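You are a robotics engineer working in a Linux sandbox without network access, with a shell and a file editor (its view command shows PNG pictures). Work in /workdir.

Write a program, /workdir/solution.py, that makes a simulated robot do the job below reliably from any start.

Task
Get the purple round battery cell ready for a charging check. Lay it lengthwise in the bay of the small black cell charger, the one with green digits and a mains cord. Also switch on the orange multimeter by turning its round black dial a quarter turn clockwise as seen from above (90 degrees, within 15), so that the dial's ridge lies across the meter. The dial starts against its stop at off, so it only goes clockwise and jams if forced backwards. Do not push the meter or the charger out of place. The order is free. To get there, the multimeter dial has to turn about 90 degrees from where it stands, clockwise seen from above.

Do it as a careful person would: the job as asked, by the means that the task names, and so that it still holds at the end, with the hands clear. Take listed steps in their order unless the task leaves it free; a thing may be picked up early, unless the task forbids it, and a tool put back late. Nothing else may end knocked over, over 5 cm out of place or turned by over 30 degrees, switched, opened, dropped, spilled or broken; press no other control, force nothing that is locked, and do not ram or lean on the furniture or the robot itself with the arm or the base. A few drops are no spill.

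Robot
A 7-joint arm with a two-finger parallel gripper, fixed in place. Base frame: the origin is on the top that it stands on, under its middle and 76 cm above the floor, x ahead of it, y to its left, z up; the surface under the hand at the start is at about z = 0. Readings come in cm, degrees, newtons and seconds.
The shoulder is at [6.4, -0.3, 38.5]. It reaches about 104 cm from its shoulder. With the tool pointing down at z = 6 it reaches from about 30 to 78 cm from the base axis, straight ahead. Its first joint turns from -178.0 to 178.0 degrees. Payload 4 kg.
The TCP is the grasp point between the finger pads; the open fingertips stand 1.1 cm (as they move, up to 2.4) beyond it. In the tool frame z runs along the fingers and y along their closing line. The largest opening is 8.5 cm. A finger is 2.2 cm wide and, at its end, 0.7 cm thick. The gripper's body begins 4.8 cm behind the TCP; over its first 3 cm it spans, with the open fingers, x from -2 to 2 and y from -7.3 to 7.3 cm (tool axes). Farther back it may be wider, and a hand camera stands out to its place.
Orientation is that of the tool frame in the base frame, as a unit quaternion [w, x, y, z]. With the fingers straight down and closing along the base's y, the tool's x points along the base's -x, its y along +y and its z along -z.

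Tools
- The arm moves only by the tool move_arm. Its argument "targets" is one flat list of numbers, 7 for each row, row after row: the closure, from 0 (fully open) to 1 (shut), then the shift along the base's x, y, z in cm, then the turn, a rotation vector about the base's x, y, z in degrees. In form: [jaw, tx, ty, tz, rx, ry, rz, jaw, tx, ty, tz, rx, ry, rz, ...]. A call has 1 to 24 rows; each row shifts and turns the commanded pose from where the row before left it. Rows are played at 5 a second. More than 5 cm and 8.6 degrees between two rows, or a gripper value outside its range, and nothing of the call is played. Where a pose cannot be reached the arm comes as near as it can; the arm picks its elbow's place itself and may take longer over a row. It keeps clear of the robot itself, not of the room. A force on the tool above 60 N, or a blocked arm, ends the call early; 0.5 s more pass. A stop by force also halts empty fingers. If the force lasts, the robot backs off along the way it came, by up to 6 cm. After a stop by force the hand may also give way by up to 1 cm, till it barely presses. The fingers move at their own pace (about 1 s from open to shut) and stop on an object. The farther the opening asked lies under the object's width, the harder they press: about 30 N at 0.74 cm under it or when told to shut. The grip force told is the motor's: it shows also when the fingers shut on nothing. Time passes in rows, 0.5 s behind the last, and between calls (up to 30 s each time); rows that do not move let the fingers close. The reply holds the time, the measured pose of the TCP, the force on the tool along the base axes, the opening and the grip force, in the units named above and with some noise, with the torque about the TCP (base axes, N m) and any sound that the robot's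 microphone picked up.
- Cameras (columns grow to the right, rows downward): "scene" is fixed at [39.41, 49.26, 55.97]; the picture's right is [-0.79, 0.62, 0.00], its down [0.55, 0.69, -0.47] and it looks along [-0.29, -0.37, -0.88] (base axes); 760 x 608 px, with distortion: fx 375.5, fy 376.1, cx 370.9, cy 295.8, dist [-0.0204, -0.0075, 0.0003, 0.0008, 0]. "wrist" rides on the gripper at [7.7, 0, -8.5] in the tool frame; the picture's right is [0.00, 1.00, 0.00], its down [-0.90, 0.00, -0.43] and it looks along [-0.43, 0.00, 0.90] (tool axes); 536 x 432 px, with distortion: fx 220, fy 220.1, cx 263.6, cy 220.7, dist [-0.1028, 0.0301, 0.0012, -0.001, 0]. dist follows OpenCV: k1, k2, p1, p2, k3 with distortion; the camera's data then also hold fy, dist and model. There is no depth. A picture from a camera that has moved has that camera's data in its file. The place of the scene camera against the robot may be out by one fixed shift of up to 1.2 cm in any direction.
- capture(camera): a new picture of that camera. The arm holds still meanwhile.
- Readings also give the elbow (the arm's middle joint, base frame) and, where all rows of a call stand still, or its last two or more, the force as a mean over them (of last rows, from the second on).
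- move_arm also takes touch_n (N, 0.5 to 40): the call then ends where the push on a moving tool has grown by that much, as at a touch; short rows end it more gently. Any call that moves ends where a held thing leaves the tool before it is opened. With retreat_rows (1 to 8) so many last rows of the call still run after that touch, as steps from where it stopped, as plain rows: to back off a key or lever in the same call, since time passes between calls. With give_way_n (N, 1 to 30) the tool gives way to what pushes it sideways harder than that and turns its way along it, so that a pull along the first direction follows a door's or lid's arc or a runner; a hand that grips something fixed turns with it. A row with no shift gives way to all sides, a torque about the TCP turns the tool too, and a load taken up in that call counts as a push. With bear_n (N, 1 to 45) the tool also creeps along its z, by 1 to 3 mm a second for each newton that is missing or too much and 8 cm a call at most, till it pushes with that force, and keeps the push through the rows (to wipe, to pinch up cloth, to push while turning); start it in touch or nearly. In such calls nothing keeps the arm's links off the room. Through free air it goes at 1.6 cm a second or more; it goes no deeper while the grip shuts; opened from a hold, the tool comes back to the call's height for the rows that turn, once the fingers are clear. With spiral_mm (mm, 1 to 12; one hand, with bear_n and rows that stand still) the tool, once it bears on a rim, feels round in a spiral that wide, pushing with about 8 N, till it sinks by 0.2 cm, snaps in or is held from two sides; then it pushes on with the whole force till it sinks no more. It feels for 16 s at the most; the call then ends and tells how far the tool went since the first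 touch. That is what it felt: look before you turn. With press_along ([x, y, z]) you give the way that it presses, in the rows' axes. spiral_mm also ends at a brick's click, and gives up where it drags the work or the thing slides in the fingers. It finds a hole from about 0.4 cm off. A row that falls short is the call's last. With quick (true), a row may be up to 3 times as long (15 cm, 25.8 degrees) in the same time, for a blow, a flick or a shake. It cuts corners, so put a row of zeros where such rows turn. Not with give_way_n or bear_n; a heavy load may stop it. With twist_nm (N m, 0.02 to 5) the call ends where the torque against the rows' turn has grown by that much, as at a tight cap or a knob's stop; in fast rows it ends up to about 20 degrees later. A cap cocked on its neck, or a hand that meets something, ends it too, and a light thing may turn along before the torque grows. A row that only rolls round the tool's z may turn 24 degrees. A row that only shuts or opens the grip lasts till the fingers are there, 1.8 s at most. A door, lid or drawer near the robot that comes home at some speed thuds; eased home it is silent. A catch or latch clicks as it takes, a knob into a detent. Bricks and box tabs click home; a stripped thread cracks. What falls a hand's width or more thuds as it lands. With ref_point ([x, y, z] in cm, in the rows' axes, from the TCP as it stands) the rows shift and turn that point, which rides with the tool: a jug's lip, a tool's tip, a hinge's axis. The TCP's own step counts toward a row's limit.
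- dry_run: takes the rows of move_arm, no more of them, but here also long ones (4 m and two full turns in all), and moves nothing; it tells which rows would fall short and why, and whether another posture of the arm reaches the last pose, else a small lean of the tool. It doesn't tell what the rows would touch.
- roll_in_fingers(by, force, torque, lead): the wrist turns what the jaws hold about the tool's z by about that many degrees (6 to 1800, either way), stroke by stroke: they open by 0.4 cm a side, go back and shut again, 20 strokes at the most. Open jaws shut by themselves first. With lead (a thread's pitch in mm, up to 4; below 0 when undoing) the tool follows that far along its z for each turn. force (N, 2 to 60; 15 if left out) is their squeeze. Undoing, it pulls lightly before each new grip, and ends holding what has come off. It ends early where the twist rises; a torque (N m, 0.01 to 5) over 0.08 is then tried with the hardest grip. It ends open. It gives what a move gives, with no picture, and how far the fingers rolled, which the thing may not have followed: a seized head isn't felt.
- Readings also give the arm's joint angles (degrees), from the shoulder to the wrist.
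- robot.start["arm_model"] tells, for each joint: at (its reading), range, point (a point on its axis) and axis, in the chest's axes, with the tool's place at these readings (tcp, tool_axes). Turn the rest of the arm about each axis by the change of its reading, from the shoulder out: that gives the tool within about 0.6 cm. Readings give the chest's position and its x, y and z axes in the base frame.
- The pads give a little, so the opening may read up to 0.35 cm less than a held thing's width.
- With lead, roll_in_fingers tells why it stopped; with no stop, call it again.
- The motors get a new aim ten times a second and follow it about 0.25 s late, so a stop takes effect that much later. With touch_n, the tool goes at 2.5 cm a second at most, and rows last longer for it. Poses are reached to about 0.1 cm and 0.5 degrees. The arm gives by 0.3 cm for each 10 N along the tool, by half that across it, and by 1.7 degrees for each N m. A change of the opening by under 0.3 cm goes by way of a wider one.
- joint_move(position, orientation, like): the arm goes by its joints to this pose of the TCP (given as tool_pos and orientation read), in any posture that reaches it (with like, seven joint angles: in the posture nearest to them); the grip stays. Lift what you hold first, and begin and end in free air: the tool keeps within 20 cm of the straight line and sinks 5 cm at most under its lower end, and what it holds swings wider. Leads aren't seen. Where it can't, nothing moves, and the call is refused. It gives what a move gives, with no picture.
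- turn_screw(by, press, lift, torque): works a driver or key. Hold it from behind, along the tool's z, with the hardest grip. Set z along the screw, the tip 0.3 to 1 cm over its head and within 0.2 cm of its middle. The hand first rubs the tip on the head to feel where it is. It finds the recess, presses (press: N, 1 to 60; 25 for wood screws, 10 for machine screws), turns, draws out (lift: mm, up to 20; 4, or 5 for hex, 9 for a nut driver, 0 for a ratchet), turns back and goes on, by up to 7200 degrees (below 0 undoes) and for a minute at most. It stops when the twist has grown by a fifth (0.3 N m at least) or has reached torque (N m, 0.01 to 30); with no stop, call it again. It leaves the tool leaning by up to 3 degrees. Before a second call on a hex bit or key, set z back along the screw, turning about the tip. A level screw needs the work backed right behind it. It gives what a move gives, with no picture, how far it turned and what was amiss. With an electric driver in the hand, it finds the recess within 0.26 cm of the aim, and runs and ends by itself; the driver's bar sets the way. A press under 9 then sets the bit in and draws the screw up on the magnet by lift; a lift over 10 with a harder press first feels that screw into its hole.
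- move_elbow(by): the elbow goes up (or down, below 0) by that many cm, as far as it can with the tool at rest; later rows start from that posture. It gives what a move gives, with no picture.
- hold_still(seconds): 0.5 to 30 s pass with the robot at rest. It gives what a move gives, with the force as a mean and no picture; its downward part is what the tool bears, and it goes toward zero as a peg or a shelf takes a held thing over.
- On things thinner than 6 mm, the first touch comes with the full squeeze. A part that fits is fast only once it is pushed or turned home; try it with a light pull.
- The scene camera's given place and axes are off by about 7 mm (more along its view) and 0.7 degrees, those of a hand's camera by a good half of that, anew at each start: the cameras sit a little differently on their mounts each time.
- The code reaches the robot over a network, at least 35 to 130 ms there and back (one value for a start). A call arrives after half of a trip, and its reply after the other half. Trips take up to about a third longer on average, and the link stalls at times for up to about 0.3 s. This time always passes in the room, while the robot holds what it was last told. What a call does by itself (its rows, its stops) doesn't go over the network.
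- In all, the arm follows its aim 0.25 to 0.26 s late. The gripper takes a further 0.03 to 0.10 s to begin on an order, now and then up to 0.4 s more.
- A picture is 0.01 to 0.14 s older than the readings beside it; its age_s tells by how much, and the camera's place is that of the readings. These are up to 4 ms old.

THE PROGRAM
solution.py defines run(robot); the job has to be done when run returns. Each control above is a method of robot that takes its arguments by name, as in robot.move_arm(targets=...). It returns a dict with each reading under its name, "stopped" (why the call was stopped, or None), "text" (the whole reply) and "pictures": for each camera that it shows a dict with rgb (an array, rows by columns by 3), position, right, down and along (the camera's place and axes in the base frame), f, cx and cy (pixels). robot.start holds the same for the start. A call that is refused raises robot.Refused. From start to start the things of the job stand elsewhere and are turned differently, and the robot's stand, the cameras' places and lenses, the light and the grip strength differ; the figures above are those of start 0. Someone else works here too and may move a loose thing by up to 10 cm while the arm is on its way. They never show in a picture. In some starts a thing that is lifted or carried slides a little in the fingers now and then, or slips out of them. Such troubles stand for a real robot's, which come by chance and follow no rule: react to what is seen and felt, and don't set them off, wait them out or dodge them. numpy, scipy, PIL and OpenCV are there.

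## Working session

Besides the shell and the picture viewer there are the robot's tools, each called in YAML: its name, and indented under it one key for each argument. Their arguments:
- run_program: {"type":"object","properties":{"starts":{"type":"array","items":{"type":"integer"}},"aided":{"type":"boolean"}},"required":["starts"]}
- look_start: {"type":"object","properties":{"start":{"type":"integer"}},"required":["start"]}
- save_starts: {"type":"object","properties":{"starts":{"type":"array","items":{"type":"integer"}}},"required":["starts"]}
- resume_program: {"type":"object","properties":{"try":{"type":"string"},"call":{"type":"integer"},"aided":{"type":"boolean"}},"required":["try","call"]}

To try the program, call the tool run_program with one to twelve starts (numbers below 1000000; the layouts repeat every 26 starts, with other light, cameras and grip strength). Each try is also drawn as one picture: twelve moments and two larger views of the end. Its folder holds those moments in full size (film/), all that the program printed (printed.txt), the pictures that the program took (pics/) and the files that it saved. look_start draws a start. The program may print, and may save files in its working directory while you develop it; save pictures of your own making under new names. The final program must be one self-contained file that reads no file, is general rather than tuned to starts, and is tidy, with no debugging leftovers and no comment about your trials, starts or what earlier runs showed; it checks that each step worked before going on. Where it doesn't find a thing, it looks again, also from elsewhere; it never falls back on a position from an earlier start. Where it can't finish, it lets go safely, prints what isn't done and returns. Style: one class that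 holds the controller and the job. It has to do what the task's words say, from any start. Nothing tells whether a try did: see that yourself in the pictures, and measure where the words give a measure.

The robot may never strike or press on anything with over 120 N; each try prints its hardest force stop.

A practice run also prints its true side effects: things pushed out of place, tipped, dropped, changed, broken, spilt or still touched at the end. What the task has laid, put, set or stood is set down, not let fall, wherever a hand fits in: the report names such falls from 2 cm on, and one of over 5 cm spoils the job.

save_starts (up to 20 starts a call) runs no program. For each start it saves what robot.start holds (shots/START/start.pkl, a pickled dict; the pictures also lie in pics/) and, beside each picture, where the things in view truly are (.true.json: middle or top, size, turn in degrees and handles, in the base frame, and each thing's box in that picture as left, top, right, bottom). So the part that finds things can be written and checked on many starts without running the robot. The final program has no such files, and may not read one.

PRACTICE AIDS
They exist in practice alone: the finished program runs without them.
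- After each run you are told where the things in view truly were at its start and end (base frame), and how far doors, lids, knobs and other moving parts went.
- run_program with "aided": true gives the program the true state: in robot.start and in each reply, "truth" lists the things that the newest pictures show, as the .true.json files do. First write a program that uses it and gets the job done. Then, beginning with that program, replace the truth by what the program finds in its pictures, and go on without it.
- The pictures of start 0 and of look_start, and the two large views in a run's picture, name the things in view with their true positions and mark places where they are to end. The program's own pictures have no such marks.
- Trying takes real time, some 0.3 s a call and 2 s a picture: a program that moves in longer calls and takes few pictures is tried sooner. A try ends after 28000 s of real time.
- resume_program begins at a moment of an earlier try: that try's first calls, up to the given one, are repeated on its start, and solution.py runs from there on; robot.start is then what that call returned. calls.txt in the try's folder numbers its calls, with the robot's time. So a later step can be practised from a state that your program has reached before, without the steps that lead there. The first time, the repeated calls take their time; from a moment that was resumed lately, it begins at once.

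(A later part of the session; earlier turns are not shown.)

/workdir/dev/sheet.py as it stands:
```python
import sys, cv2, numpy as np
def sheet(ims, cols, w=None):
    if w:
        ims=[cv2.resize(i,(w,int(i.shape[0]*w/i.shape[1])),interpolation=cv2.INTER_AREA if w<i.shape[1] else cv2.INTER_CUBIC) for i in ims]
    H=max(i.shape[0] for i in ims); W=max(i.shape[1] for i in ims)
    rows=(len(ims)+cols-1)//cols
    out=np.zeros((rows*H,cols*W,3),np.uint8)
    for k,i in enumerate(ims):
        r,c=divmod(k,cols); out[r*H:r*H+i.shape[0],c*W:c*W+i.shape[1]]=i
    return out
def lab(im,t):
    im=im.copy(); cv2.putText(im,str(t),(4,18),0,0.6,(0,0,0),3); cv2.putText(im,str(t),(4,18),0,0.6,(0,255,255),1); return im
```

View /workdir/dev/s1.png

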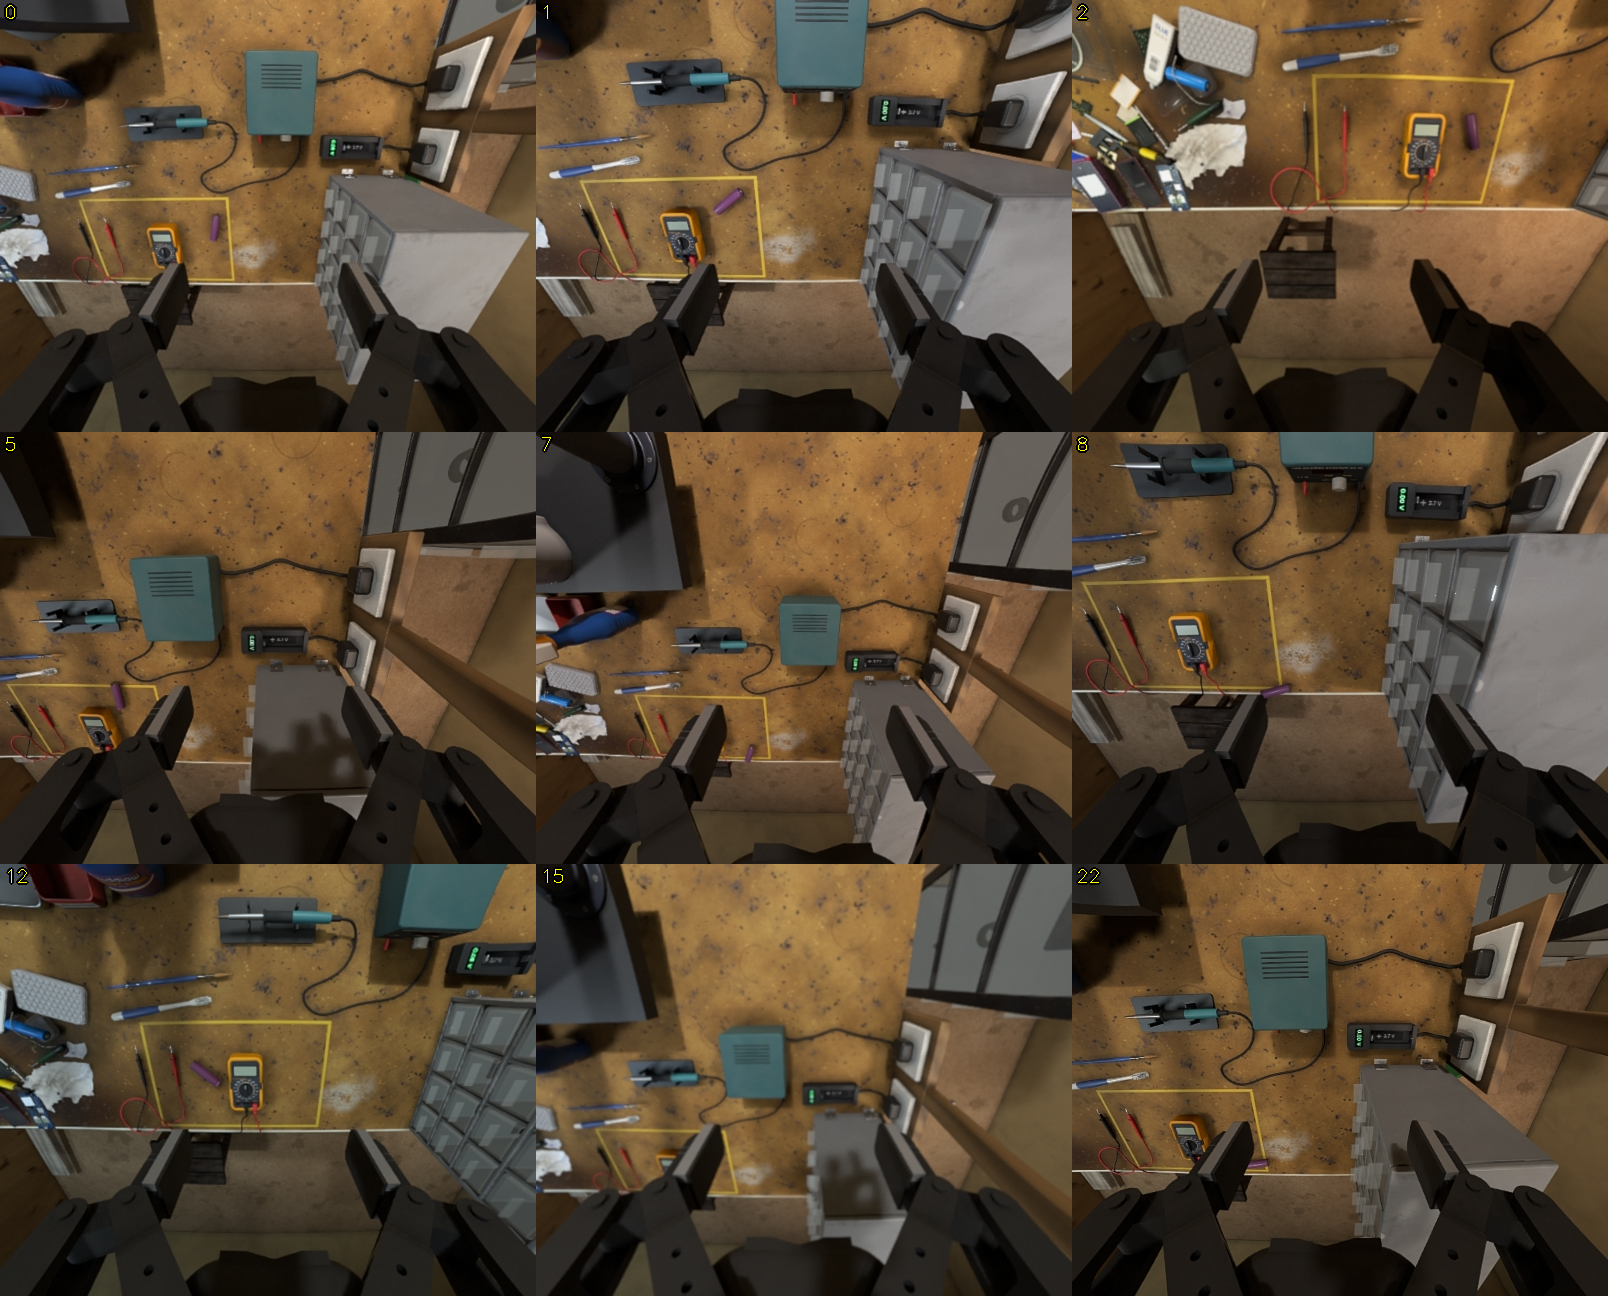

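View /workdir/dev/s2.png

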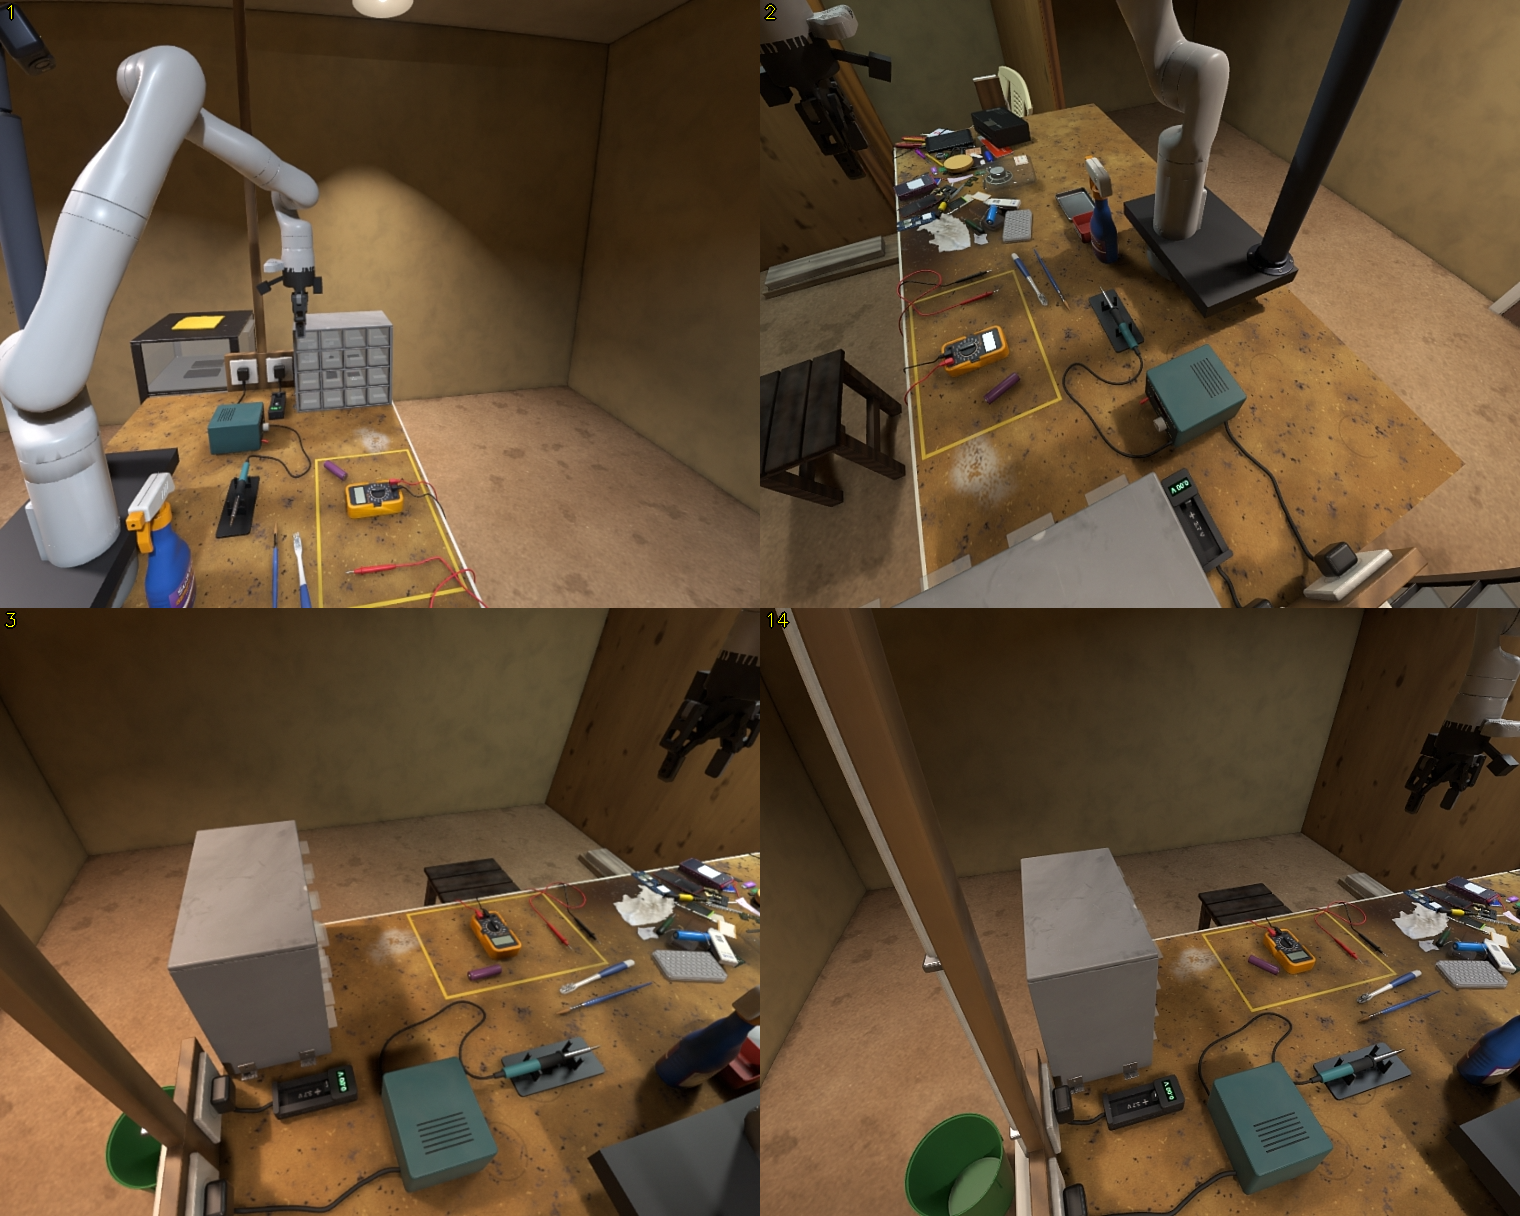

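```bash
cd /workdir; python3 -c "
import pickle, numpy as np
from scipy.spatial.transform import Rotation as R
for i in range(0,40):
    s=pickle.load(open(f'shots/{i}/start.pkl','rb'))
    w=s['pictures']['wrist']
    q=s['orientation']; M=R.from_quat([*q[1:],q[0]]).as_matrix()
    print(i,s['tool_pos'],s['orientation'],s['joint angles'],'cam',np.round(M.T@(w['position']-s['tool_pos']),2),np.round(M.T@w['along'],3),w['f'],w['cx'],w['cy'],w['dist'][:2],w['rgb'].shape[:2])
"
cd dev; python3 -c "
from sheet import *
a=cv2.imread('../shots/1/pics/000_scene.png')[170:430,200:420]
b=cv2.imread('../shots/3/pics/000_scene.png')[400:560,180:400]
c=cv2.imread('../shots/8/pics/000_wrist.png')[20:140,290:450]
d=cv2.imread('../shots/2/pics/000_wrist.png')[90:210,300:460]
cv2.imwrite('s1.png',sheet([a,b,c,d],2,w=760))
"
```

```text
0 [32.54, 39.21, 36.97] [0.0, 0.0, 1.0, 0.0] [51.9, 24.4, -5.9, 82.2, 2.5, 73.5, 122.0] cam [ 7.69 -0.07 -8.55] [-0.43  -0.     0.903] 220.0 263.6 220.7 [-0.1028  0.0301] (432, 536)
1 [38.38, 34.27, 31.1] [0.0, 0.0, 1.0, 0.0] [40.8, 27.3, -8.4, 89.3, 4.3, 63.7, 129.7] cam [ 7.63  0.03 -8.52] [-0.429  0.001  0.903] 220.0 263.6 220.7 [-0.1028  0.0301] (432, 536)
2 [55.37, -9.53, 33.64] [0.001, -0.001, 1.0, 0.0] [17.8, 35.2, 50.0, 81.5, -27.1, 75.7, -146.3] cam [ 7.67  0.07 -8.53] [-0.428 -0.001  0.904] 220.0 263.6 220.7 [-0.1028  0.0301] (432, 536)
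3 [45.78, -8.52, 37.13] [0.0, -0.001, 1.0, 0.0] [20.1, 17.9, 43.3, 96.1, -12.9, 71.1, -153.9] cam [ 7.66 -0.04 -8.51] [-0.43  -0.001  0.903] 220.0 263.6 220.7 [-0.1028  0.0301] (432, 536)
4 [52.77, -13.03, 29.8] [0.0, -0.001, 1.0, 0.0] [13.5, 34.8, 47.7, 89.3, -27.1, 68.0, -140.5] cam [ 7.79  0.02 -8.51] [-0.43  -0.001  0.903] 220.0 263.6 220.7 [-0.1028  0.0301] (432, 536)
5 [21.83, 49.75, 29.36] [0.0, 0.0, 1.0, 0.0] [72.7, 34.1, 1.0, 80.4, -0.6, 65.6, 108.3] cam [ 7.66  0.06 -8.51] [-0.429  0.001  0.903] 220.0 263.6 220.7 [-0.1028  0.0301] (432, 536)
6 [28.49, 36.11, 38.49] [0.0, 0.0, 1.0, 0.0] [55.3, 17.4, -3.5, 89.7, 1.1, 72.9, 121.1] cam [ 7.73  0.02 -8.51] [-0.43   0.001  0.903] 220.0 263.6 220.7 [-0.1028  0.0301] (432, 536)
7 [14.52, 40.65, 37.46] [0.0, 0.0, 1.0, 0.0] [73.7, 16.6, -5.7, 92.8, 1.7, 70.6, 100.3] cam [ 7.73  0.03 -8.49] [-0.43   0.001  0.903] 220.0 263.6 220.7 [-0.1028  0.0301] (432, 536)
8 [43.96, 33.61, 30.89] [0.0, 0.0, 1.0, 0.0] [34.7, 32.0, -10.8, 81.9, 6.2, 66.7, 133.6] cam [ 7.62  0.03 -8.53] [-0.43   0.002  0.903] 220.0 263.6 220.7 [-0.1028  0.0301] (432, 536)
9 [41.63, 33.55, 35.58] [0.0, 0.0, 1.0, 0.0] [38.0, 27.2, -8.1, 80.6, 3.8, 72.5, 133.6] cam [ 7.61 -0.05 -8.52] [-0.432  0.001  0.902] 220.0 263.6 220.7 [-0.1028  0.0301] (432, 536)
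10 [54.12, 4.93, 32.26] [0.0, 0.0, 1.0, 0.0] [-25.8, 38.7, -55.4, 84.5, 32.4, 73.8, 147.2] cam [ 7.74 -0.05 -8.52] [-0.431  0.001  0.902] 220.0 263.6 220.7 [-0.1028  0.0301] (432, 536)
11 [54.09, 5.02, 32.37] [0.0, 0.0, 1.0, 0.0] [-25.6, 38.5, -55.2, 84.4, 32.2, 73.9, 147.3] cam [ 7.72  0.03 -8.51] [-0.43  -0.     0.903] 220.0 263.6 220.7 [-0.1028  0.0301] (432, 536)
12 [41.85, 24.8, 31.88] [0.0, 0.0, 1.0, 0.0] [16.5, 24.4, -25.7, 95.1, 11.6, 63.1, 134.6] cam [ 7.73  0.05 -8.53] [-0.43   0.001  0.903] 220.0 263.6 220.7 [-0.1028  0.0301] (432, 536)
13 [25.85, 34.82, 37.01] [0.0, 0.0, 1.0, 0.0] [56.5, 14.9, -4.7, 96.0, 1.3, 69.1, 118.5] cam [ 7.65  0.05 -8.52] [-0.431 -0.     0.902] 220.0 263.6 220.7 [-0.1028  0.0301] (432, 536)
14 [53.74, -8.13, 32.04] [0.0, -0.001, 1.0, 0.0] [21.4, 34.2, 51.6, 87.3, -27.6, 71.9, -145.9] cam [ 7.74 -0.01 -8.51] [-0.432 -0.001  0.902] 220.0 263.6 220.7 [-0.1028  0.0301] (432, 536)
15 [15.13, 45.09, 34.77] [0.0, -0.001, 1.0, 0.0] [74.2, 23.6, -6.1, 87.7, 2.6, 68.8, 99.3] cam [ 7.74  0.05 -8.5 ] [-0.431 -0.002  0.902] 220.0 263.6 220.7 [-0.1028  0.0301] (432, 536)
16 [33.67, 33.95, 33.61] [0.0, 0.0, 1.0, 0.0] [45.2, 21.6, -7.7, 93.3, 3.1, 65.3, 126.4] cam [ 7.63  0.04 -8.52] [-0.43  -0.001  0.903] 220.0 263.6 220.7 [-0.1028  0.0301] (432, 536)
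17 [45.76, 13.04, 33.2] [0.001, 0.0, 1.0, 0.0] [-14.9, 26.3, -47.7, 96.5, 20.9, 66.6, 141.7] cam [ 7.65  0.05 -8.54] [-0.43  -0.     0.903] 220.0 263.6 220.7 [-0.1028  0.0301] (432, 536)
18 [54.32, 0.91, 28.55] [0.0, 0.0, 1.0, 0.0] [-34.2, 46.4, -65.2, 88.1, 43.2, 73.7, 143.2] cam [ 7.71 -0.05 -8.51] [-0.43   0.001  0.903] 220.0 263.6 220.7 [-0.1028  0.0301] (432, 536)
19 [28.54, 36.07, 34.41] [0.0, 0.0, 1.0, 0.0] [54.4, 19.4, -4.6, 94.8, 1.7, 65.9, 120.6] cam [ 7.64 -0.04 -8.5 ] [-0.43   0.001  0.903] 220.0 263.6 220.7 [-0.1028  0.0301] (432, 536)
20 [48.12, -4.15, 35.87] [0.0, -0.001, 1.0, 0.0] [28.1, 22.0, 47.8, 94.8, -17.1, 70.8, -156.7] cam [ 7.75 -0.02 -8.5 ] [-0.431  0.     0.902] 220.0 263.6 220.7 [-0.1028  0.0301] (432, 536)
21 [25.35, 44.89, 34.86] [0.0, 0.0, 1.0, 0.0] [63.3, 27.2, -5.1, 81.7, 2.4, 71.2, 111.4] cam [ 7.79  0.   -8.52] [-0.431 -0.001  0.903] 220.0 263.6 220.7 [-0.1028  0.0301] (432, 536)
22 [28.04, 43.13, 31.03] [0.0, 0.0, 1.0, 0.001] [58.1, 28.7, -7.2, 86.9, 3.8, 64.6, 114.0] cam [ 7.74 -0.04 -8.54] [-0.431  0.     0.903] 220.0 263.6 220.7 [-0.1028  0.0301] (432, 536)
23 [41.11, 35.56, 32.21] [0.0, 0.0, 1.0, 0.0] [38.0, 30.4, -11.6, 82.2, 6.3, 68.0, 129.6] cam [ 7.73  0.02 -8.53] [-0.431  0.     0.902] 220.0 263.6 220.7 [-0.1028  0.0301] (432, 536)
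24 [33.92, 33.37, 33.2] [0.0, 0.0, 1.0, 0.0] [44.2, 21.5, -7.9, 94.3, 3.2, 64.5, 127.0] cam [ 7.74  0.04 -8.48] [-0.43   0.001  0.903] 220.0 263.6 220.7 [-0.1028  0.0301] (432, 536)
25 [49.78, 21.83, 34.98] [0.0, 0.0, 1.0, 0.0] [6.4, 30.9, -32.9, 80.7, 16.9, 73.3, 139.6] cam [ 7.66  0.05 -8.52] [-0.431  0.001  0.902] 220.0 263.6 220.7 [-0.1028  0.0301] (432, 536)
26 [52.7, 17.74, 32.8] [0.001, 0.0, 1.0, 0.0] [-3.5, 35.7, -41.9, 80.8, 24.1, 72.5, 139.8] cam [ 7.6   0.   -8.52] [-0.431  0.002  0.902] 220.0 263.6 220.7 [-0.1028  0.0301] (432, 536)
27 [54.13, -4.97, 38.01] [0.001, 0.0, 1.0, 0.0] [20.2, 28.5, 42.9, 80.1, -19.4, 78.8, -157.1] cam [ 7.71  0.02 -8.53] [-0.43   0.001  0.903] 220.0 263.6 220.7 [-0.1028  0.0301] (432, 536)
28 [22.91, 44.69, 39.03] [0.0, 0.0, 1.0, 0.001] [70.8, 23.9, 2.7, 78.9, -1.2, 77.2, 111.9] cam [ 7.69 -0.04 -8.52] [-0.43   0.002  0.903] 220.0 263.6 220.7 [-0.1028  0.0301] (432, 536)
29 [29.31, 35.63, 29.86] [0.0, 0.0, 1.0, 0.0] [51.8, 22.5, -6.6, 99.5, 3.0, 58.1, 120.5] cam [ 7.69  0.08 -8.52] [-0.43   0.001  0.903] 220.0 263.6 220.7 [-0.1028  0.0301] (432, 536)
30 [48.84, 9.38, 39.38] [0.0, 0.0, 1.0, 0.0] [-26.8, 31.8, -64.9, 84.7, 28.8, 81.7, 141.2] cam [ 7.73  0.03 -8.54] [-0.43  -0.     0.903] 220.0 263.6 220.7 [-0.1028  0.0301] (432, 536)
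31 [48.61, 4.41, 37.32] [0.001, 0.0, 1.0, 0.0] [-29.8, 26.9, -53.6, 89.6, 22.2, 74.8, 153.2] cam [ 7.71  0.02 -8.51] [-0.429  0.     0.903] 220.0 263.6 220.7 [-0.1028  0.0301] (432, 536)
32 [26.09, 47.66, 30.45] [0.0, 0.0, 1.0, 0.0] [66.9, 32.9, -0.1, 80.4, 0.1, 66.8, 113.0] cam [ 7.61  0.   -8.53] [-0.43  -0.001  0.903] 220.0 263.6 220.7 [-0.1028  0.0301] (432, 536)
33 [54.23, 3.35, 32.76] [0.0, 0.0, 1.0, 0.0] [-27.5, 38.2, -55.2, 84.0, 31.8, 74.4, 149.5] cam [ 7.68 -0.04 -8.51] [-0.431  0.001  0.902] 220.0 263.6 220.7 [-0.1028  0.0301] (432, 536)
34 [23.45, 43.55, 34.28] [0.0, 0.0, 1.0, 0.0] [64.7, 25.0, -4.8, 86.4, 2.2, 68.7, 110.1] cam [ 7.64 -0.04 -8.51] [-0.43   0.001  0.903] 220.0 263.6 220.7 [-0.1028  0.0301] (432, 536)
35 [47.01, 15.05, 28.86] [0.0, 0.0, 1.0, 0.0] [-8.9, 31.1, -43.5, 97.5, 23.9, 61.2, 137.7] cam [ 7.74  0.09 -8.52] [-0.431  0.002  0.902] 220.0 263.6 220.7 [-0.1028  0.0301] (432, 536)
36 [46.23, 28.58, 37.35] [0.0, 0.0, 1.0, 0.001] [26.3, 27.6, -14.4, 77.3, 6.8, 75.9, 139.2] cam [ 7.65  0.01 -8.51] [-0.432 -0.002  0.902] 220.0 263.6 220.7 [-0.1028  0.0301] (432, 536)
37 [19.69, 38.92, 36.63] [0.0, -0.001, 1.0, 0.0] [67.0, 16.6, -4.5, 94.4, 1.4, 69.0, 108.2] cam [ 7.72 -0.05 -8.53] [-0.43   0.     0.903] 220.0 263.6 220.7 [-0.1028  0.0301] (432, 536)
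38 [12.42, 43.02, 32.33] [0.0, 0.0, 1.0, 0.0] [77.2, 21.9, -5.8, 95.3, 2.4, 62.9, 96.4] cam [ 7.62 -0.01 -8.53] [-0.43   0.002  0.903] 220.0 263.6 220.7 [-0.1028  0.0301] (432, 536)
39 [52.25, -15.07, 37.53] [0.001, -0.001, 1.0, 0.0] [10.6, 30.3, 48.1, 80.3, -22.5, 79.2, -142.3] cam [ 7.73  0.05 -8.53] [-0.43  -0.001  0.903] 220.0 263.6 220.7 [-0.1028  0.0301] (432, 536)
```

View /workdir/dev/s1.png

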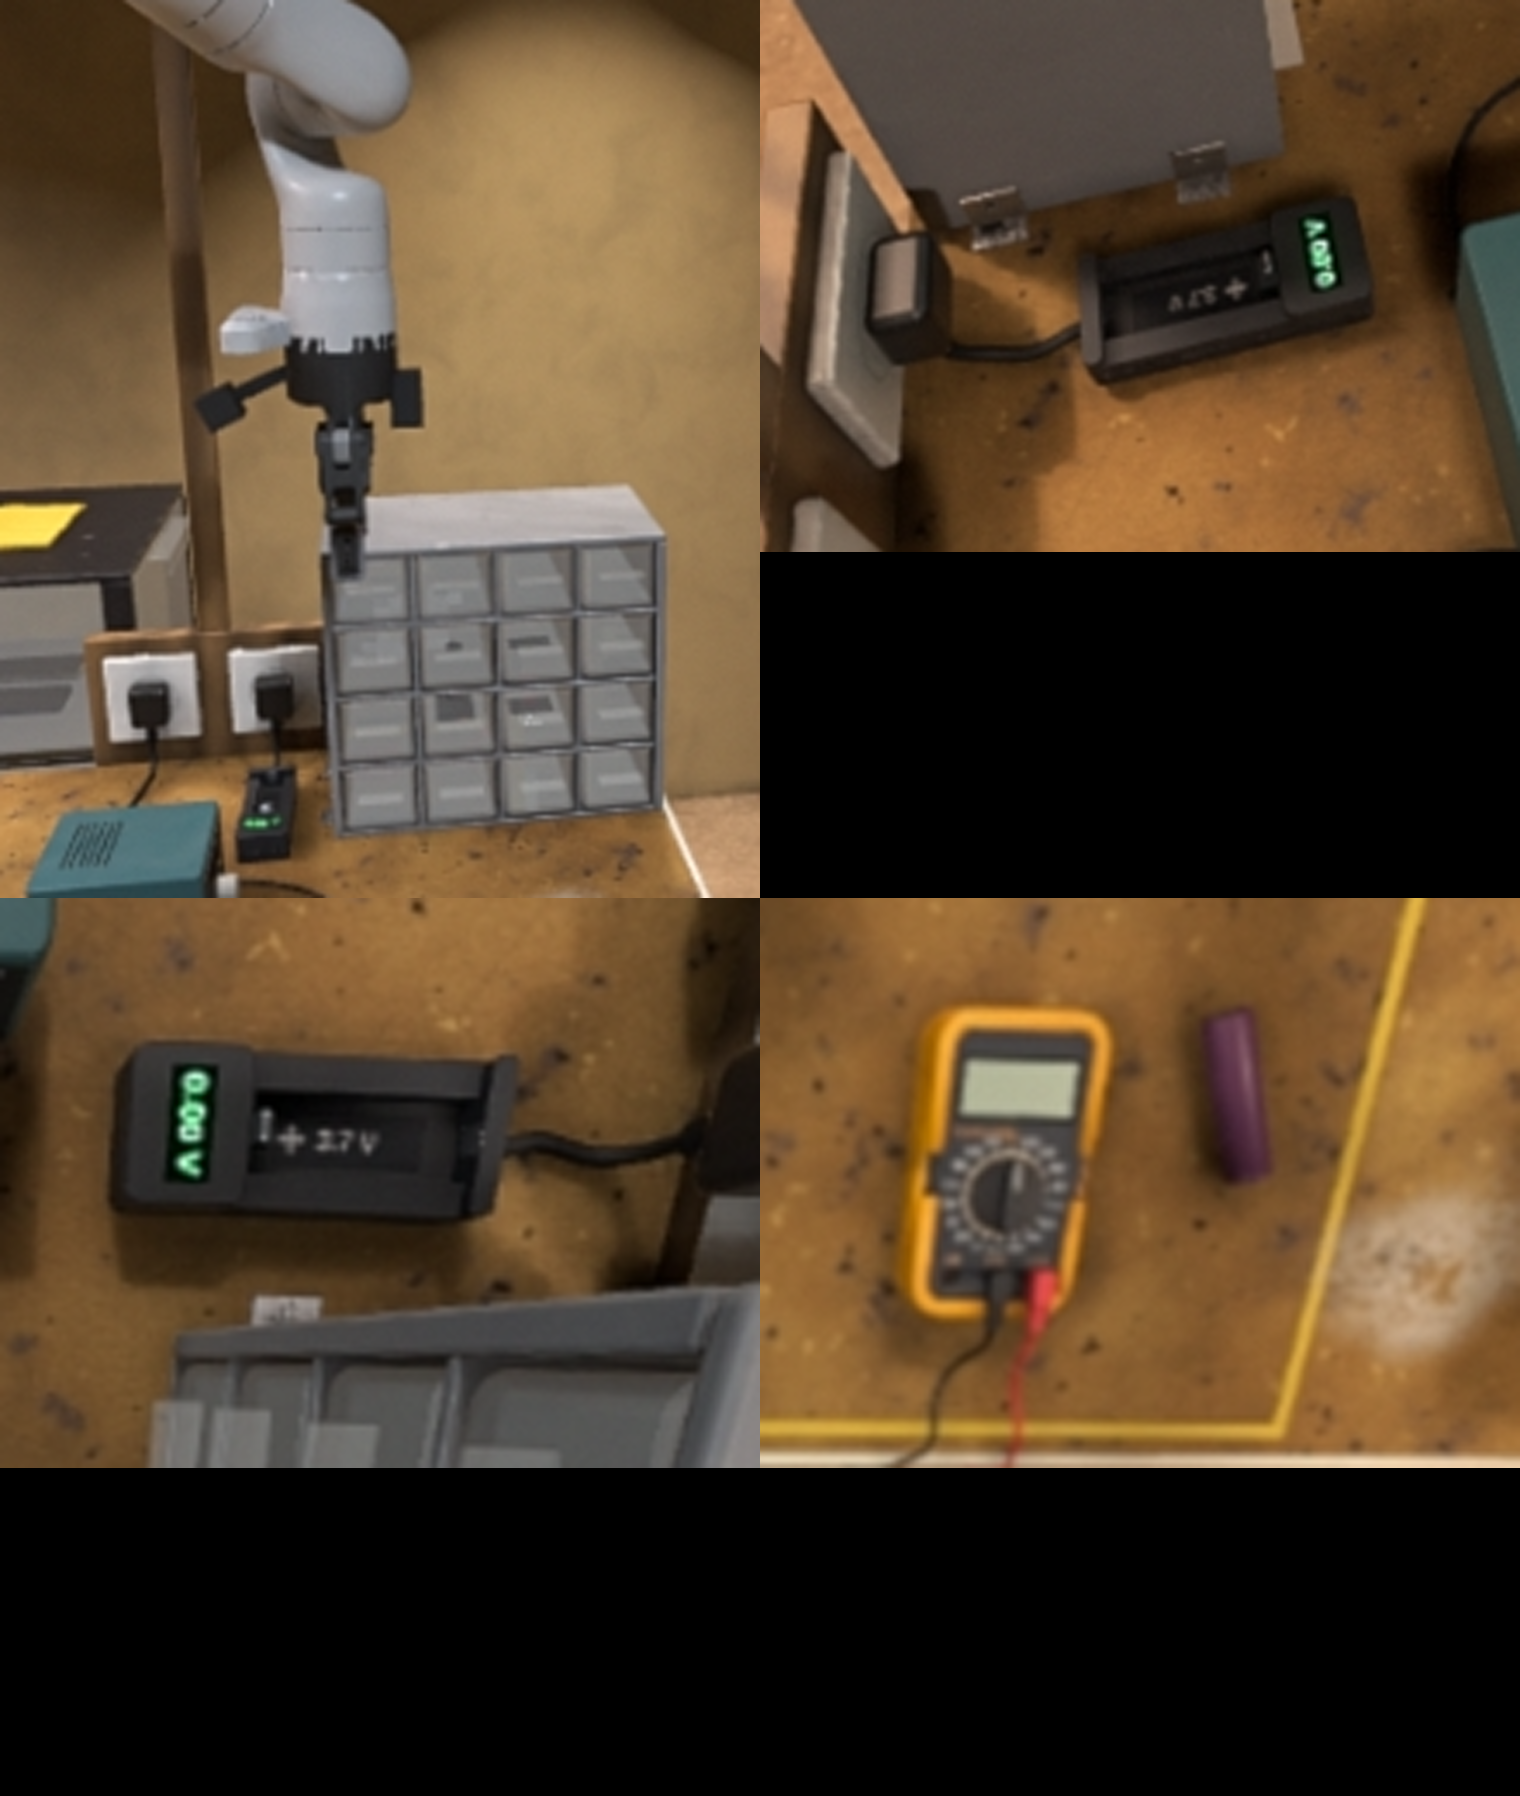

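```bash
cd /workdir; cat > dev/base.py <<'E'
import pickle
import numpy as np, cv2
from scipy.spatial.transform import Rotation as Rot

DOWN = np.diag([-1.0, 1.0, -1.0])
def rz(d): return Rot.from_euler('z', d, degrees=True).as_matrix()
def tool(yaw, pitch=0.0, lean=0.0):
    return rz(yaw) @ DOWN @ Rot.from_euler('yx', [pitch, lean], degrees=True).as_matrix()

class Base:
    def __init__(s, robot):
        s.robot = robot; s.jaw = 0.0; s.log = []
        s.note(robot.start)
        j = robot.start['joint angles']
        s.yaw = 0.0 if j[6] > 0 else -360.0
        s.pitch = s.lean = 0.0
        s.truth = {}
        s.tr(robot.start)
    def tr(s, r):
        t = r.get('truth')
        if t is None: return
        if isinstance(t, dict): t = t.get('things', t)
        for x in t: s.truth[x['name']] = x
    def note(s, r):
        s.r = r
        s.p = np.array(r['tool_pos'], float)
        q = r['orientation']; s.R = Rot.from_quat([*q[1:], q[0]]).as_matrix()
        return r
    def go(s, p, yaw=None, pitch=None, lean=None, jaw=None, step=4.5, **kw):
        yaw = s.yaw if yaw is None else yaw; pitch = s.pitch if pitch is None else pitch; lean = s.lean if lean is None else lean
        if jaw is not None: s.jaw = jaw
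        d = np.array(p, float) - s.p
        n = int(max(1, np.ceil(np.linalg.norm(d) / step), np.ceil(np.linalg.norm([yaw - s.yaw, pitch - s.pitch, lean - s.lean]) / 8)))
        rows = []; R = s.R
        for k in range(1, n + 1):
            f = k / n
            Rn = tool(s.yaw + f * (yaw - s.yaw), s.pitch + f * (pitch - s.pitch), s.lean + f * (lean - s.lean))
            rows.append([s.jaw, *(d / n), *Rot.from_matrix(Rn @ R.T).as_rotvec(degrees=True)]); R = Rn
        s.yaw, s.pitch, s.lean = yaw, pitch, lean
        for k in range(0, n, 24):
            r = s.note(s.robot.move_arm(targets=[float(v) for row in rows[k:k + 24] for v in row], **kw))
            if r['stopped']: print('STOP', r['stopped']); break
        print('go', np.round(p, 2), yaw, pitch, lean, '->', r['tool_pos'], r['joint angles'], r['force'], r['grip_width'], list(r.get('pictures', {})))
        return r
    def shot(s, tag, cam='wrist'):
        r = s.note(s.robot.capture(camera=cam)); s.tr(r)
        pic = dict(r['pictures'][cam]); pic.update(tag=tag, p=s.p, R=s.R, grip=r['grip_width'], cam=cam)
        s.log.append(pic)
        return pic
    def save(s):
        pickle.dump(dict(log=s.log, truth=s.truth), open('log.pkl', 'wb'))
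E
cat dev/base.py > solution.py; cat >> solution.py <<'E'

def run(robot):
    b = Base(robot)
    print(type(robot.start.get('truth')))
    T = b.truth
    cell = np.array(T['round cell']['centre']); bay = np.array(T['cell charger bay']['top']); dial = np.array(T['multimeter dial']['centre'])
    b.go([b.p[0], b.p[1], 33])
    b.go([45, dial[1] + 5, 30], -90); b.shot('hi90')
    print(b.r['text'])
    b.go([45, dial[1] + 5, 30], -180); b.shot('hi180')
    b.go([48, dial[1] + 5, 20], -180); b.shot('mid180')
    b.go([dial[0]-3, dial[1], 10], -180); b.shot('dial10')
    b.go([dial[0]-3, dial[1], 6], -180, pitch=-20); b.shot('dialp')
    b.go([dial[0], dial[1], 7], -180, pitch=0, jaw=0.7); b.shot('dial7')
    b.go([dial[0], dial[1]+3, 6.5], -270, jaw=0); b.shot('dial270')
    cy = T['round cell']['yaw']
    yaw = (cy + 270) % 180 - 270
    b.go([cell[0], cell[1], 10], yaw); b.shot('cell10')
    b.go([cell[0], cell[1], 4], yaw); b.shot('cell4')
    b.go([cell[0], cell[1], 20], -270); b.shot('mid270')
    b.go([29.5, bay[1] - 20, 30], -270, jaw=0.75); b.shot('ch30')
    b.go([29.0, bay[1] - 5, 20], -270); b.shot('ch20')
    b.go([29.0, bay[1], 12], -270); b.shot('ch12')
    b.go([29.0, bay[1]+3, 8], -270); b.shot('ch8'); b.shot('sc', 'scene')
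    b.go([29.0, bay[1], 5], -270); b.shot('ch5'); b.shot('sc', 'scene')
    b.go([25.0, bay[1]+3, 6], -270); b.shot('ch6side')
    b.go([25.0, bay[1]+3, 18], -270)
    b.go([22.0, bay[1], 18], -360+45); b.shot('ch18 45')
    b.save()
E
```

```text
(no output)
```

run_program:
  starts: [1]
  aided: true

```text
start 1: the program crashed; ended at 4 s after 3 calls; force stops 0; side effects: none; picture: runs/003_start1/film.png
truly, at the start (base frame, cm): round cell middle [44.9, 21.1, 0.9], turned 127.0 degrees; cell charger bay top [29.5, 53.1, 1.0], turned 90.0 degrees; multimeter dial middle [52.9, 11.0, 2.9], turned to -0.0 degrees (shut 0.0, open 180.0); top left small parts cabinet drawer middle [39.4, 55.7, 21.5], slid to 0.0 (shut 0.0, open 12.5); top second small parts cabinet drawer middle [46.3, 55.7, 21.5], slid to 0.0 (shut 0.0, open 12.5); second left small parts cabinet drawer middle [39.4, 55.7, 15.2], slid to 0.0 (shut 0.0, open 12.5); top third small parts cabinet drawer middle [53.3, 55.7, 21.5], slid to 0.0 (shut 0.0, open 12.5); second second small parts cabinet drawer middle [46.3, 55.7, 15.2], slid to 0.0 (shut 0.0, open 12.5); second third small parts cabinet drawer middle [53.3, 55.7, 15.2], slid to 0.0 (shut 0.0, open 12.5); third left small parts cabinet drawer middle [39.4, 55.7, 8.9], slid to 0.0 (shut 0.0, open 12.5); soldering heat dial middle [27.7, 38.5, 2.4], turned to -100.0 degrees (shut -100.0, open 100.0); soldering iron cord middle [33.5, 30.5, 0.5]; soldering station switch middle [28.0, 33.6, 1.5], turned to -22.0 degrees (shut -22.0, open 22.0); third second small parts cabinet drawer middle [46.3, 55.7, 8.9], slid to 0.0 (shut 0.0, open 12.5); top right small parts cabinet drawer middle [60.2, 55.7, 21.5],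 slid to 0.0 (shut 0.0, open 12.5); soldering station middle [21.0, 37.0, 4.0], turned 90.0 degrees
truly, at the end (base frame, cm): round cell middle [44.9, 21.1, 0.9], turned 127.0 degrees; cell charger bay top [29.5, 53.1, 1.0], turned 90.0 degrees; multimeter dial middle [52.9, 11.0, 2.9], turned to -0.0 degrees (shut 0.0, open 180.0); test lead plug middle [56.8, 12.7, 2.6], turned 90.0 degrees; test lead plug middle [56.8, 11.0, 2.6], turned 90.0 degrees; multimeter middle [52.0, 11.0, 1.3], turned 90.0 degrees; soldering iron middle [25.0, 16.4, 2.5], turned -90.0 degrees; soldering iron cord middle [33.5, 30.5, 0.5]; test probe middle [49.0, -3.0, 0.5], turned 180.0 degrees; soldering iron stand middle [25.0, 15.0, 1.9], turned -90.0 degrees; flux brush middle [33.5, -2.0, 0.5], turned 94.0 degrees; toothbrush middle [38.0, -4.0, 0.8], turned 98.0 degrees; soldering station switch middle [28.0, 33.6, 1.5], turned to -22.0 degrees (shut -22.0, open 22.0); alcohol spray trigger middle [19.0, -8.1, 18.0], turned to -0.0 degrees (shut 0.0, open 20.0); alcohol spray middle [19.0, -5.0, 11.2], turned 90.0 degrees; soldering heat dial middle [27.7, 38.5, 2.4], turned to -100.0 degrees (shut -100.0, open 100.0)
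truly, parts that move: multimeter dial turns from 0 (shut) to 180 (open) degrees: -0 at the start, -0 to -0 on the way, -0 at the end; top left small parts cabinet drawer slides from 0 (shut) to 125 (open) mm: 0 at the start, 0 to 0 on the way, 0 at the end; top second small parts cabinet drawer slides from 0 (shut) to 125 (open) mm: 0 at the start, 0 to 0 on the way, 0 at the end; second left small parts cabinet drawer slides from 0 (shut) to 125 (open) mm: 0 at the start, 0 to 0 on the way, 0 at the end; top third small parts cabinet drawer slides from 0 (shut) to 125 (open) mm: 0 at the start, 0 to 0 on the way, 0 at the end; second second small parts cabinet drawer slides from 0 (shut) to 125 (open) mm: 0 at the start, 0 to 0 on the way, 0 at the end; second third small parts cabinet drawer slides from 0 (shut) to 125 (open) mm: 0 at the start, 0 to 0 on the way, 0 at the end; third left small parts cabinet drawer slides from 0 (shut) to 125 (open) mm: 0 at the start, 0 to 0 on the way, 0 at the end
<class 'list'>
go [38.38 34.27 33.  ] 0.0 0.0 0.0 -> [38.39, 34.22, 32.97] [40.6, 26.1, -8.8, 87.5, 4.2, 66.7, 129.9] [-0.5, -1.0, 0.2] 8.54 []
go [45. 16. 30.] -90 0.0 0.0 -> [44.87, 16.23, 29.93] [32.9, 21.6, 14.4, 101.0, -6.4, 58.1, 73.7] [-0.4, 1.1, -0.2] 8.54 []
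Traceback (most recent call last):
  File "solution.py", line 59, in run
    b.go([45, dial[1] + 5, 30], -90); b.shot('hi90')
                                      ~~~~~~^^^^^^^^
  File "solution.py", line 46, in shot
    r = s.note(s.robot.capture(camera=cam)); s.tr(r)
  File "solution.py", line 26, in note
    s.p = np.array(r['tool_pos'], float)
                   ~^^^^^^^^^^^^
KeyError: 'tool_pos'
```

```bash
cd /workdir; python3 - <<'E'
import re
for f in ('dev/base.py','solution.py'):
    t=open(f).read()
    t=t.replace("r = s.note(s.robot.capture(camera=cam)); s.tr(r)","r = s.robot.capture(camera=cam); s.tr(r)\n        if not s.log: print({k: v for k, v in r.items() if k not in ('pictures', 'truth')})").replace("grip=r['grip_width'], cam","grip=s.r['grip_width'], cam")
    open(f,'w').write(t)
E
```

```text
(no output)
```

run_program:
  starts: [1]
  aided: true

```text
start 1: the program ran to its end; ended at 32 s after 38 calls; force stops 0; side effects: none; picture: runs/004_start1/film.png
truly, at the start (base frame, cm): round cell middle [44.9, 21.1, 0.9], turned 127.0 degrees; cell charger bay top [29.5, 53.1, 1.0], turned 90.0 degrees; multimeter dial middle [52.9, 11.0, 2.9], turned to -0.0 degrees (shut 0.0, open 180.0); top left small parts cabinet drawer middle [39.4, 55.7, 21.5], slid to 0.0 (shut 0.0, open 12.5); top second small parts cabinet drawer middle [46.3, 55.7, 21.5], slid to 0.0 (shut 0.0, open 12.5); second left small parts cabinet drawer middle [39.4, 55.7, 15.2], slid to 0.0 (shut 0.0, open 12.5); top third small parts cabinet drawer middle [53.3, 55.7, 21.5], slid to 0.0 (shut 0.0, open 12.5); second second small parts cabinet drawer middle [46.3, 55.7, 15.2], slid to 0.0 (shut 0.0, open 12.5); second third small parts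 cabinet drawer middle [53.3, 55.7, 15.2], slid to 0.0 (shut 0.0, open 12.5); third left small parts cabinet drawer middle [39.4, 55.7, 8.9], slid to 0.0 (shut 0.0, open 12.5); soldering heat dial middle [27.7, 38.5, 2.4], turned to -100.0 degrees (shut -100.0, open 100.0); soldering iron cord middle [33.5, 30.5, 0.5]; soldering station switch middle [28.0, 33.6, 1.5], turned to -22.0 degrees (shut -22.0, open 22.0); third second small parts cabinet drawer middle [46.3, 55.7, 8.9], slid to 0.0 (shut 0.0, open 12.5); top right small parts cabinet drawer middle [60.2, 55.7, 21.5], slid to 0.0 (shut 0.0, open 12.5); soldering station middle [21.0, 37.0, 4.0], turned 90.0 degrees
truly, at the end (base frame, cm): round cell middle [53.0, 22.5, 0.9], turned 134.0 degrees; cell charger bay top [29.5, 53.1, 1.0], turned 90.0 degrees; multimeter dial middle [52.9, 11.0, 2.9], turned to -0.0 degrees (shut 0.0, open 180.0); soldering station plug middle [18.0, 63.8, 7.0], turned 0.0 degrees; cell charger plug middle [29.5, 63.8, 7.0], turned 0.0 degrees; soldering station cord middle [17.3, 53.7, 0.7]; second left small parts cabinet drawer middle [39.4, 55.7, 15.2], slid to 0.0 (shut 0.0, open 12.5); cell charger sprung contact middle [29.5, 49.7, 2.0], slid to -0.0 (shut 0.0, open 0.4); top left small parts cabinet drawer middle [39.4, 55.7, 21.5], slid to 0.0 (shut 0.0, open 12.5); cell charger middle [29.5, 51.5, 1.3], turned 0.0 degrees; third left small parts cabinet drawer middle [39.4, 55.7, 8.9], slid to 0.0 (shut 0.0, open 12.5); cell charger cord middle [29.4, 60.9, 1.3]; soldering station middle [21.0, 37.0, 4.0], turned 90.0 degrees; soldering heat dial middle [27.7, 38.5, 2.4], turned to -100.0 degrees (shut -100.0, open 100.0); bottom left small parts cabinet drawer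 middle [39.4, 55.7, 2.6], slid to 0.0 (shut 0.0, open 12.5); second second small parts cabinet drawer middle [46.3, 55.7, 15.2], slid to 0.0 (shut 0.0, open 12.5)
truly, parts that move: multimeter dial turns from 0 (shut) to 180 (open) degrees: -0 at the start, -0 to -0 on the way, -0 at the end; top left small parts cabinet drawer slides from 0 (shut) to 125 (open) mm: 0 at the start, 0 to 0 on the way, 0 at the end; top second small parts cabinet drawer slides from 0 (shut) to 125 (open) mm: 0 at the start, 0 to 0 on the way, 0 at the end; second left small parts cabinet drawer slides from 0 (shut) to 125 (open) mm: 0 at the start, 0 to 0 on the way, 0 at the end; top third small parts cabinet drawer slides from 0 (shut) to 125 (open) mm: 0 at the start, 0 to 0 on the way, 0 at the end; second second small parts cabinet drawer slides from 0 (shut) to 125 (open) mm: 0 at the start, 0 to 0 on the way, 0 at the end; second third small parts cabinet drawer slides from 0 (shut) to 125 (open) mm: 0 at the start, 0 to 0 on the way, 0 at the end; third left small parts cabinet drawer slides from 0 (shut) to 125 (open) mm: 0 at the start, 0 to 0 on the way, 0 at the end
, 0.001]
force: [-0.4, 1.1, -0.2]
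wrist_torque: [-0.02, 0.01, 0.0]
grip_width: 8.54
finger_force: 0.1
joint angles: [32.9, 21.6, 14.4, 101.0, -6.4, 58.1, 73.7]
elbow: [19.29, 7.83, 77.56]
joints allow a turn about the tool's z of: [310.0, -170.0]
chest position: [-0.01, 0.0, 38.49]
chest axes: [[1.0, 0.0, 0.0], [0.0, 1.0, 0.0], [0.0, 0.0, 1.0]]
go [45. 16. 30.] -180 0.0 0.0 -> [45.13, 15.74, 30.13] [46.6, 23.6, 34.8, 101.1, -15.5, 60.2, -6.2] [0.0, 0.5, -0.7] 8.54 []
go [48. 16. 20.] -180 0.0 0.0 -> [48.1, 15.95, 19.91] [41.3, 36.0, 30.8, 103.1, -23.7, 47.7, 1.1] [-0.2, -0.5, 0.3] 8.54 []
go [49.9 11.  10. ] -180 0.0 0.0 -> [49.84, 11.19, 9.93] [28.8, 46.3, 22.3, 106.2, -30.4, 33.3, 13.3] [0.0, 0.6, 0.1] 8.54 []
go [49.9 11.   6. ] -180 -20 0.0 -> [49.72, 10.98, 6.12] [24.7, 60.8, 23.8, 83.8, -26.8, 61.6, 9.2] [-0.8, -0.1, -0.3] 8.54 []
go [52.9 11.   7. ] -180 0 0.0 -> [52.99, 10.95, 7.16] [27.2, 51.9, 22.3, 100.1, -31.9, 34.3, 13.9] [-0.1, 0.5, 0.1] 2.56 []
go [52.9 14.   6.5] -270 0 0.0 -> [52.89, 13.87, 6.34] [42.8, 59.3, 43.5, 99.2, -55.7, 45.6, -61.2] [-0.8, -0.8, 0.7] 8.51 []
go [44.9 21.1 10. ] -233.0 0 0.0 -> [44.7, 21.21, 9.93] [52.9, 49.1, 36.9, 108.6, -46.4, 38.5, -40.2] [0.4, 0.2, 0.4] 8.51 []
go [44.9 21.1  4. ] -233.0 0 0.0 -> [45.17, 21.05, 3.88] [48.6, 56.0, 31.1, 107.8, -53.6, 32.3, -33.9] [0.8, -0.6, 0.0] 8.51 []
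go [44.9 21.1 20. ] -270 0 0.0 -> [44.8, 21.31, 20.12] [64.2, 42.6, 55.9, 105.5, -42.6, 55.7, -79.8] [-0.2, 0.4, 0.0] 8.51 []
go [29.5 33.1 30. ] -270 0 0.0 -> [29.57, 33.03, 30.16] [100.2, 31.5, 68.4, 104.7, -31.9, 66.2, -110.8] [0.2, -0.3, 0.1] 2.09 []
go [29.  48.1 20. ] -270 0 0.0 -> [29.21, 48.03, 20.01] [93.9, 52.1, 56.2, 86.3, -46.0, 66.7, -118.8] [-2.4, 0.0, 0.5] 2.09 []
go [29.  53.1 12. ] -270 0 0.0 -> [28.93, 52.99, 12.26] [92.2, 62.3, 51.7, 78.3, -50.1, 63.3, -123.5] [-3.9, -1.6, 2.2] 2.09 []
go [29.  56.1  8. ] -270 0 0.0 -> [28.74, 56.13, 7.95] [90.3, 68.6, 50.1, 71.2, -53.3, 63.6, -126.0] [-0.7, -0.4, 0.5] 2.09 []
go [29.  53.1  5. ] -270 0 0.0 -> [28.81, 53.55, 4.96] [90.4, 69.1, 48.1, 77.5, -55.1, 57.7, -120.8] [-6.2, 2.9, 0.6] 2.09 []
go [25.  56.1  6. ] -270 0 0.0 -> [25.53, 55.73, 5.64] [93.5, 69.1, 48.3, 75.0, -54.2, 59.6, -126.7] [-0.2, 0.2, -0.6] 2.09 []
go [25.  56.1 18. ] -270 0 0.0 -> [24.87, 56.06, 18.04] [96.1, 59.2, 54.5, 72.5, -47.7, 71.4, -131.0] [0.0, -0.1, -0.3] 2.09 []
go [22.  53.1 18. ] -315 0 0.0 -> [21.88, 53.16, 17.95] [104.5, 59.5, 63.6, 82.9, -54.7, 71.0, -169.9] [0.2, -0.3, 0.1] 2.09 []
```

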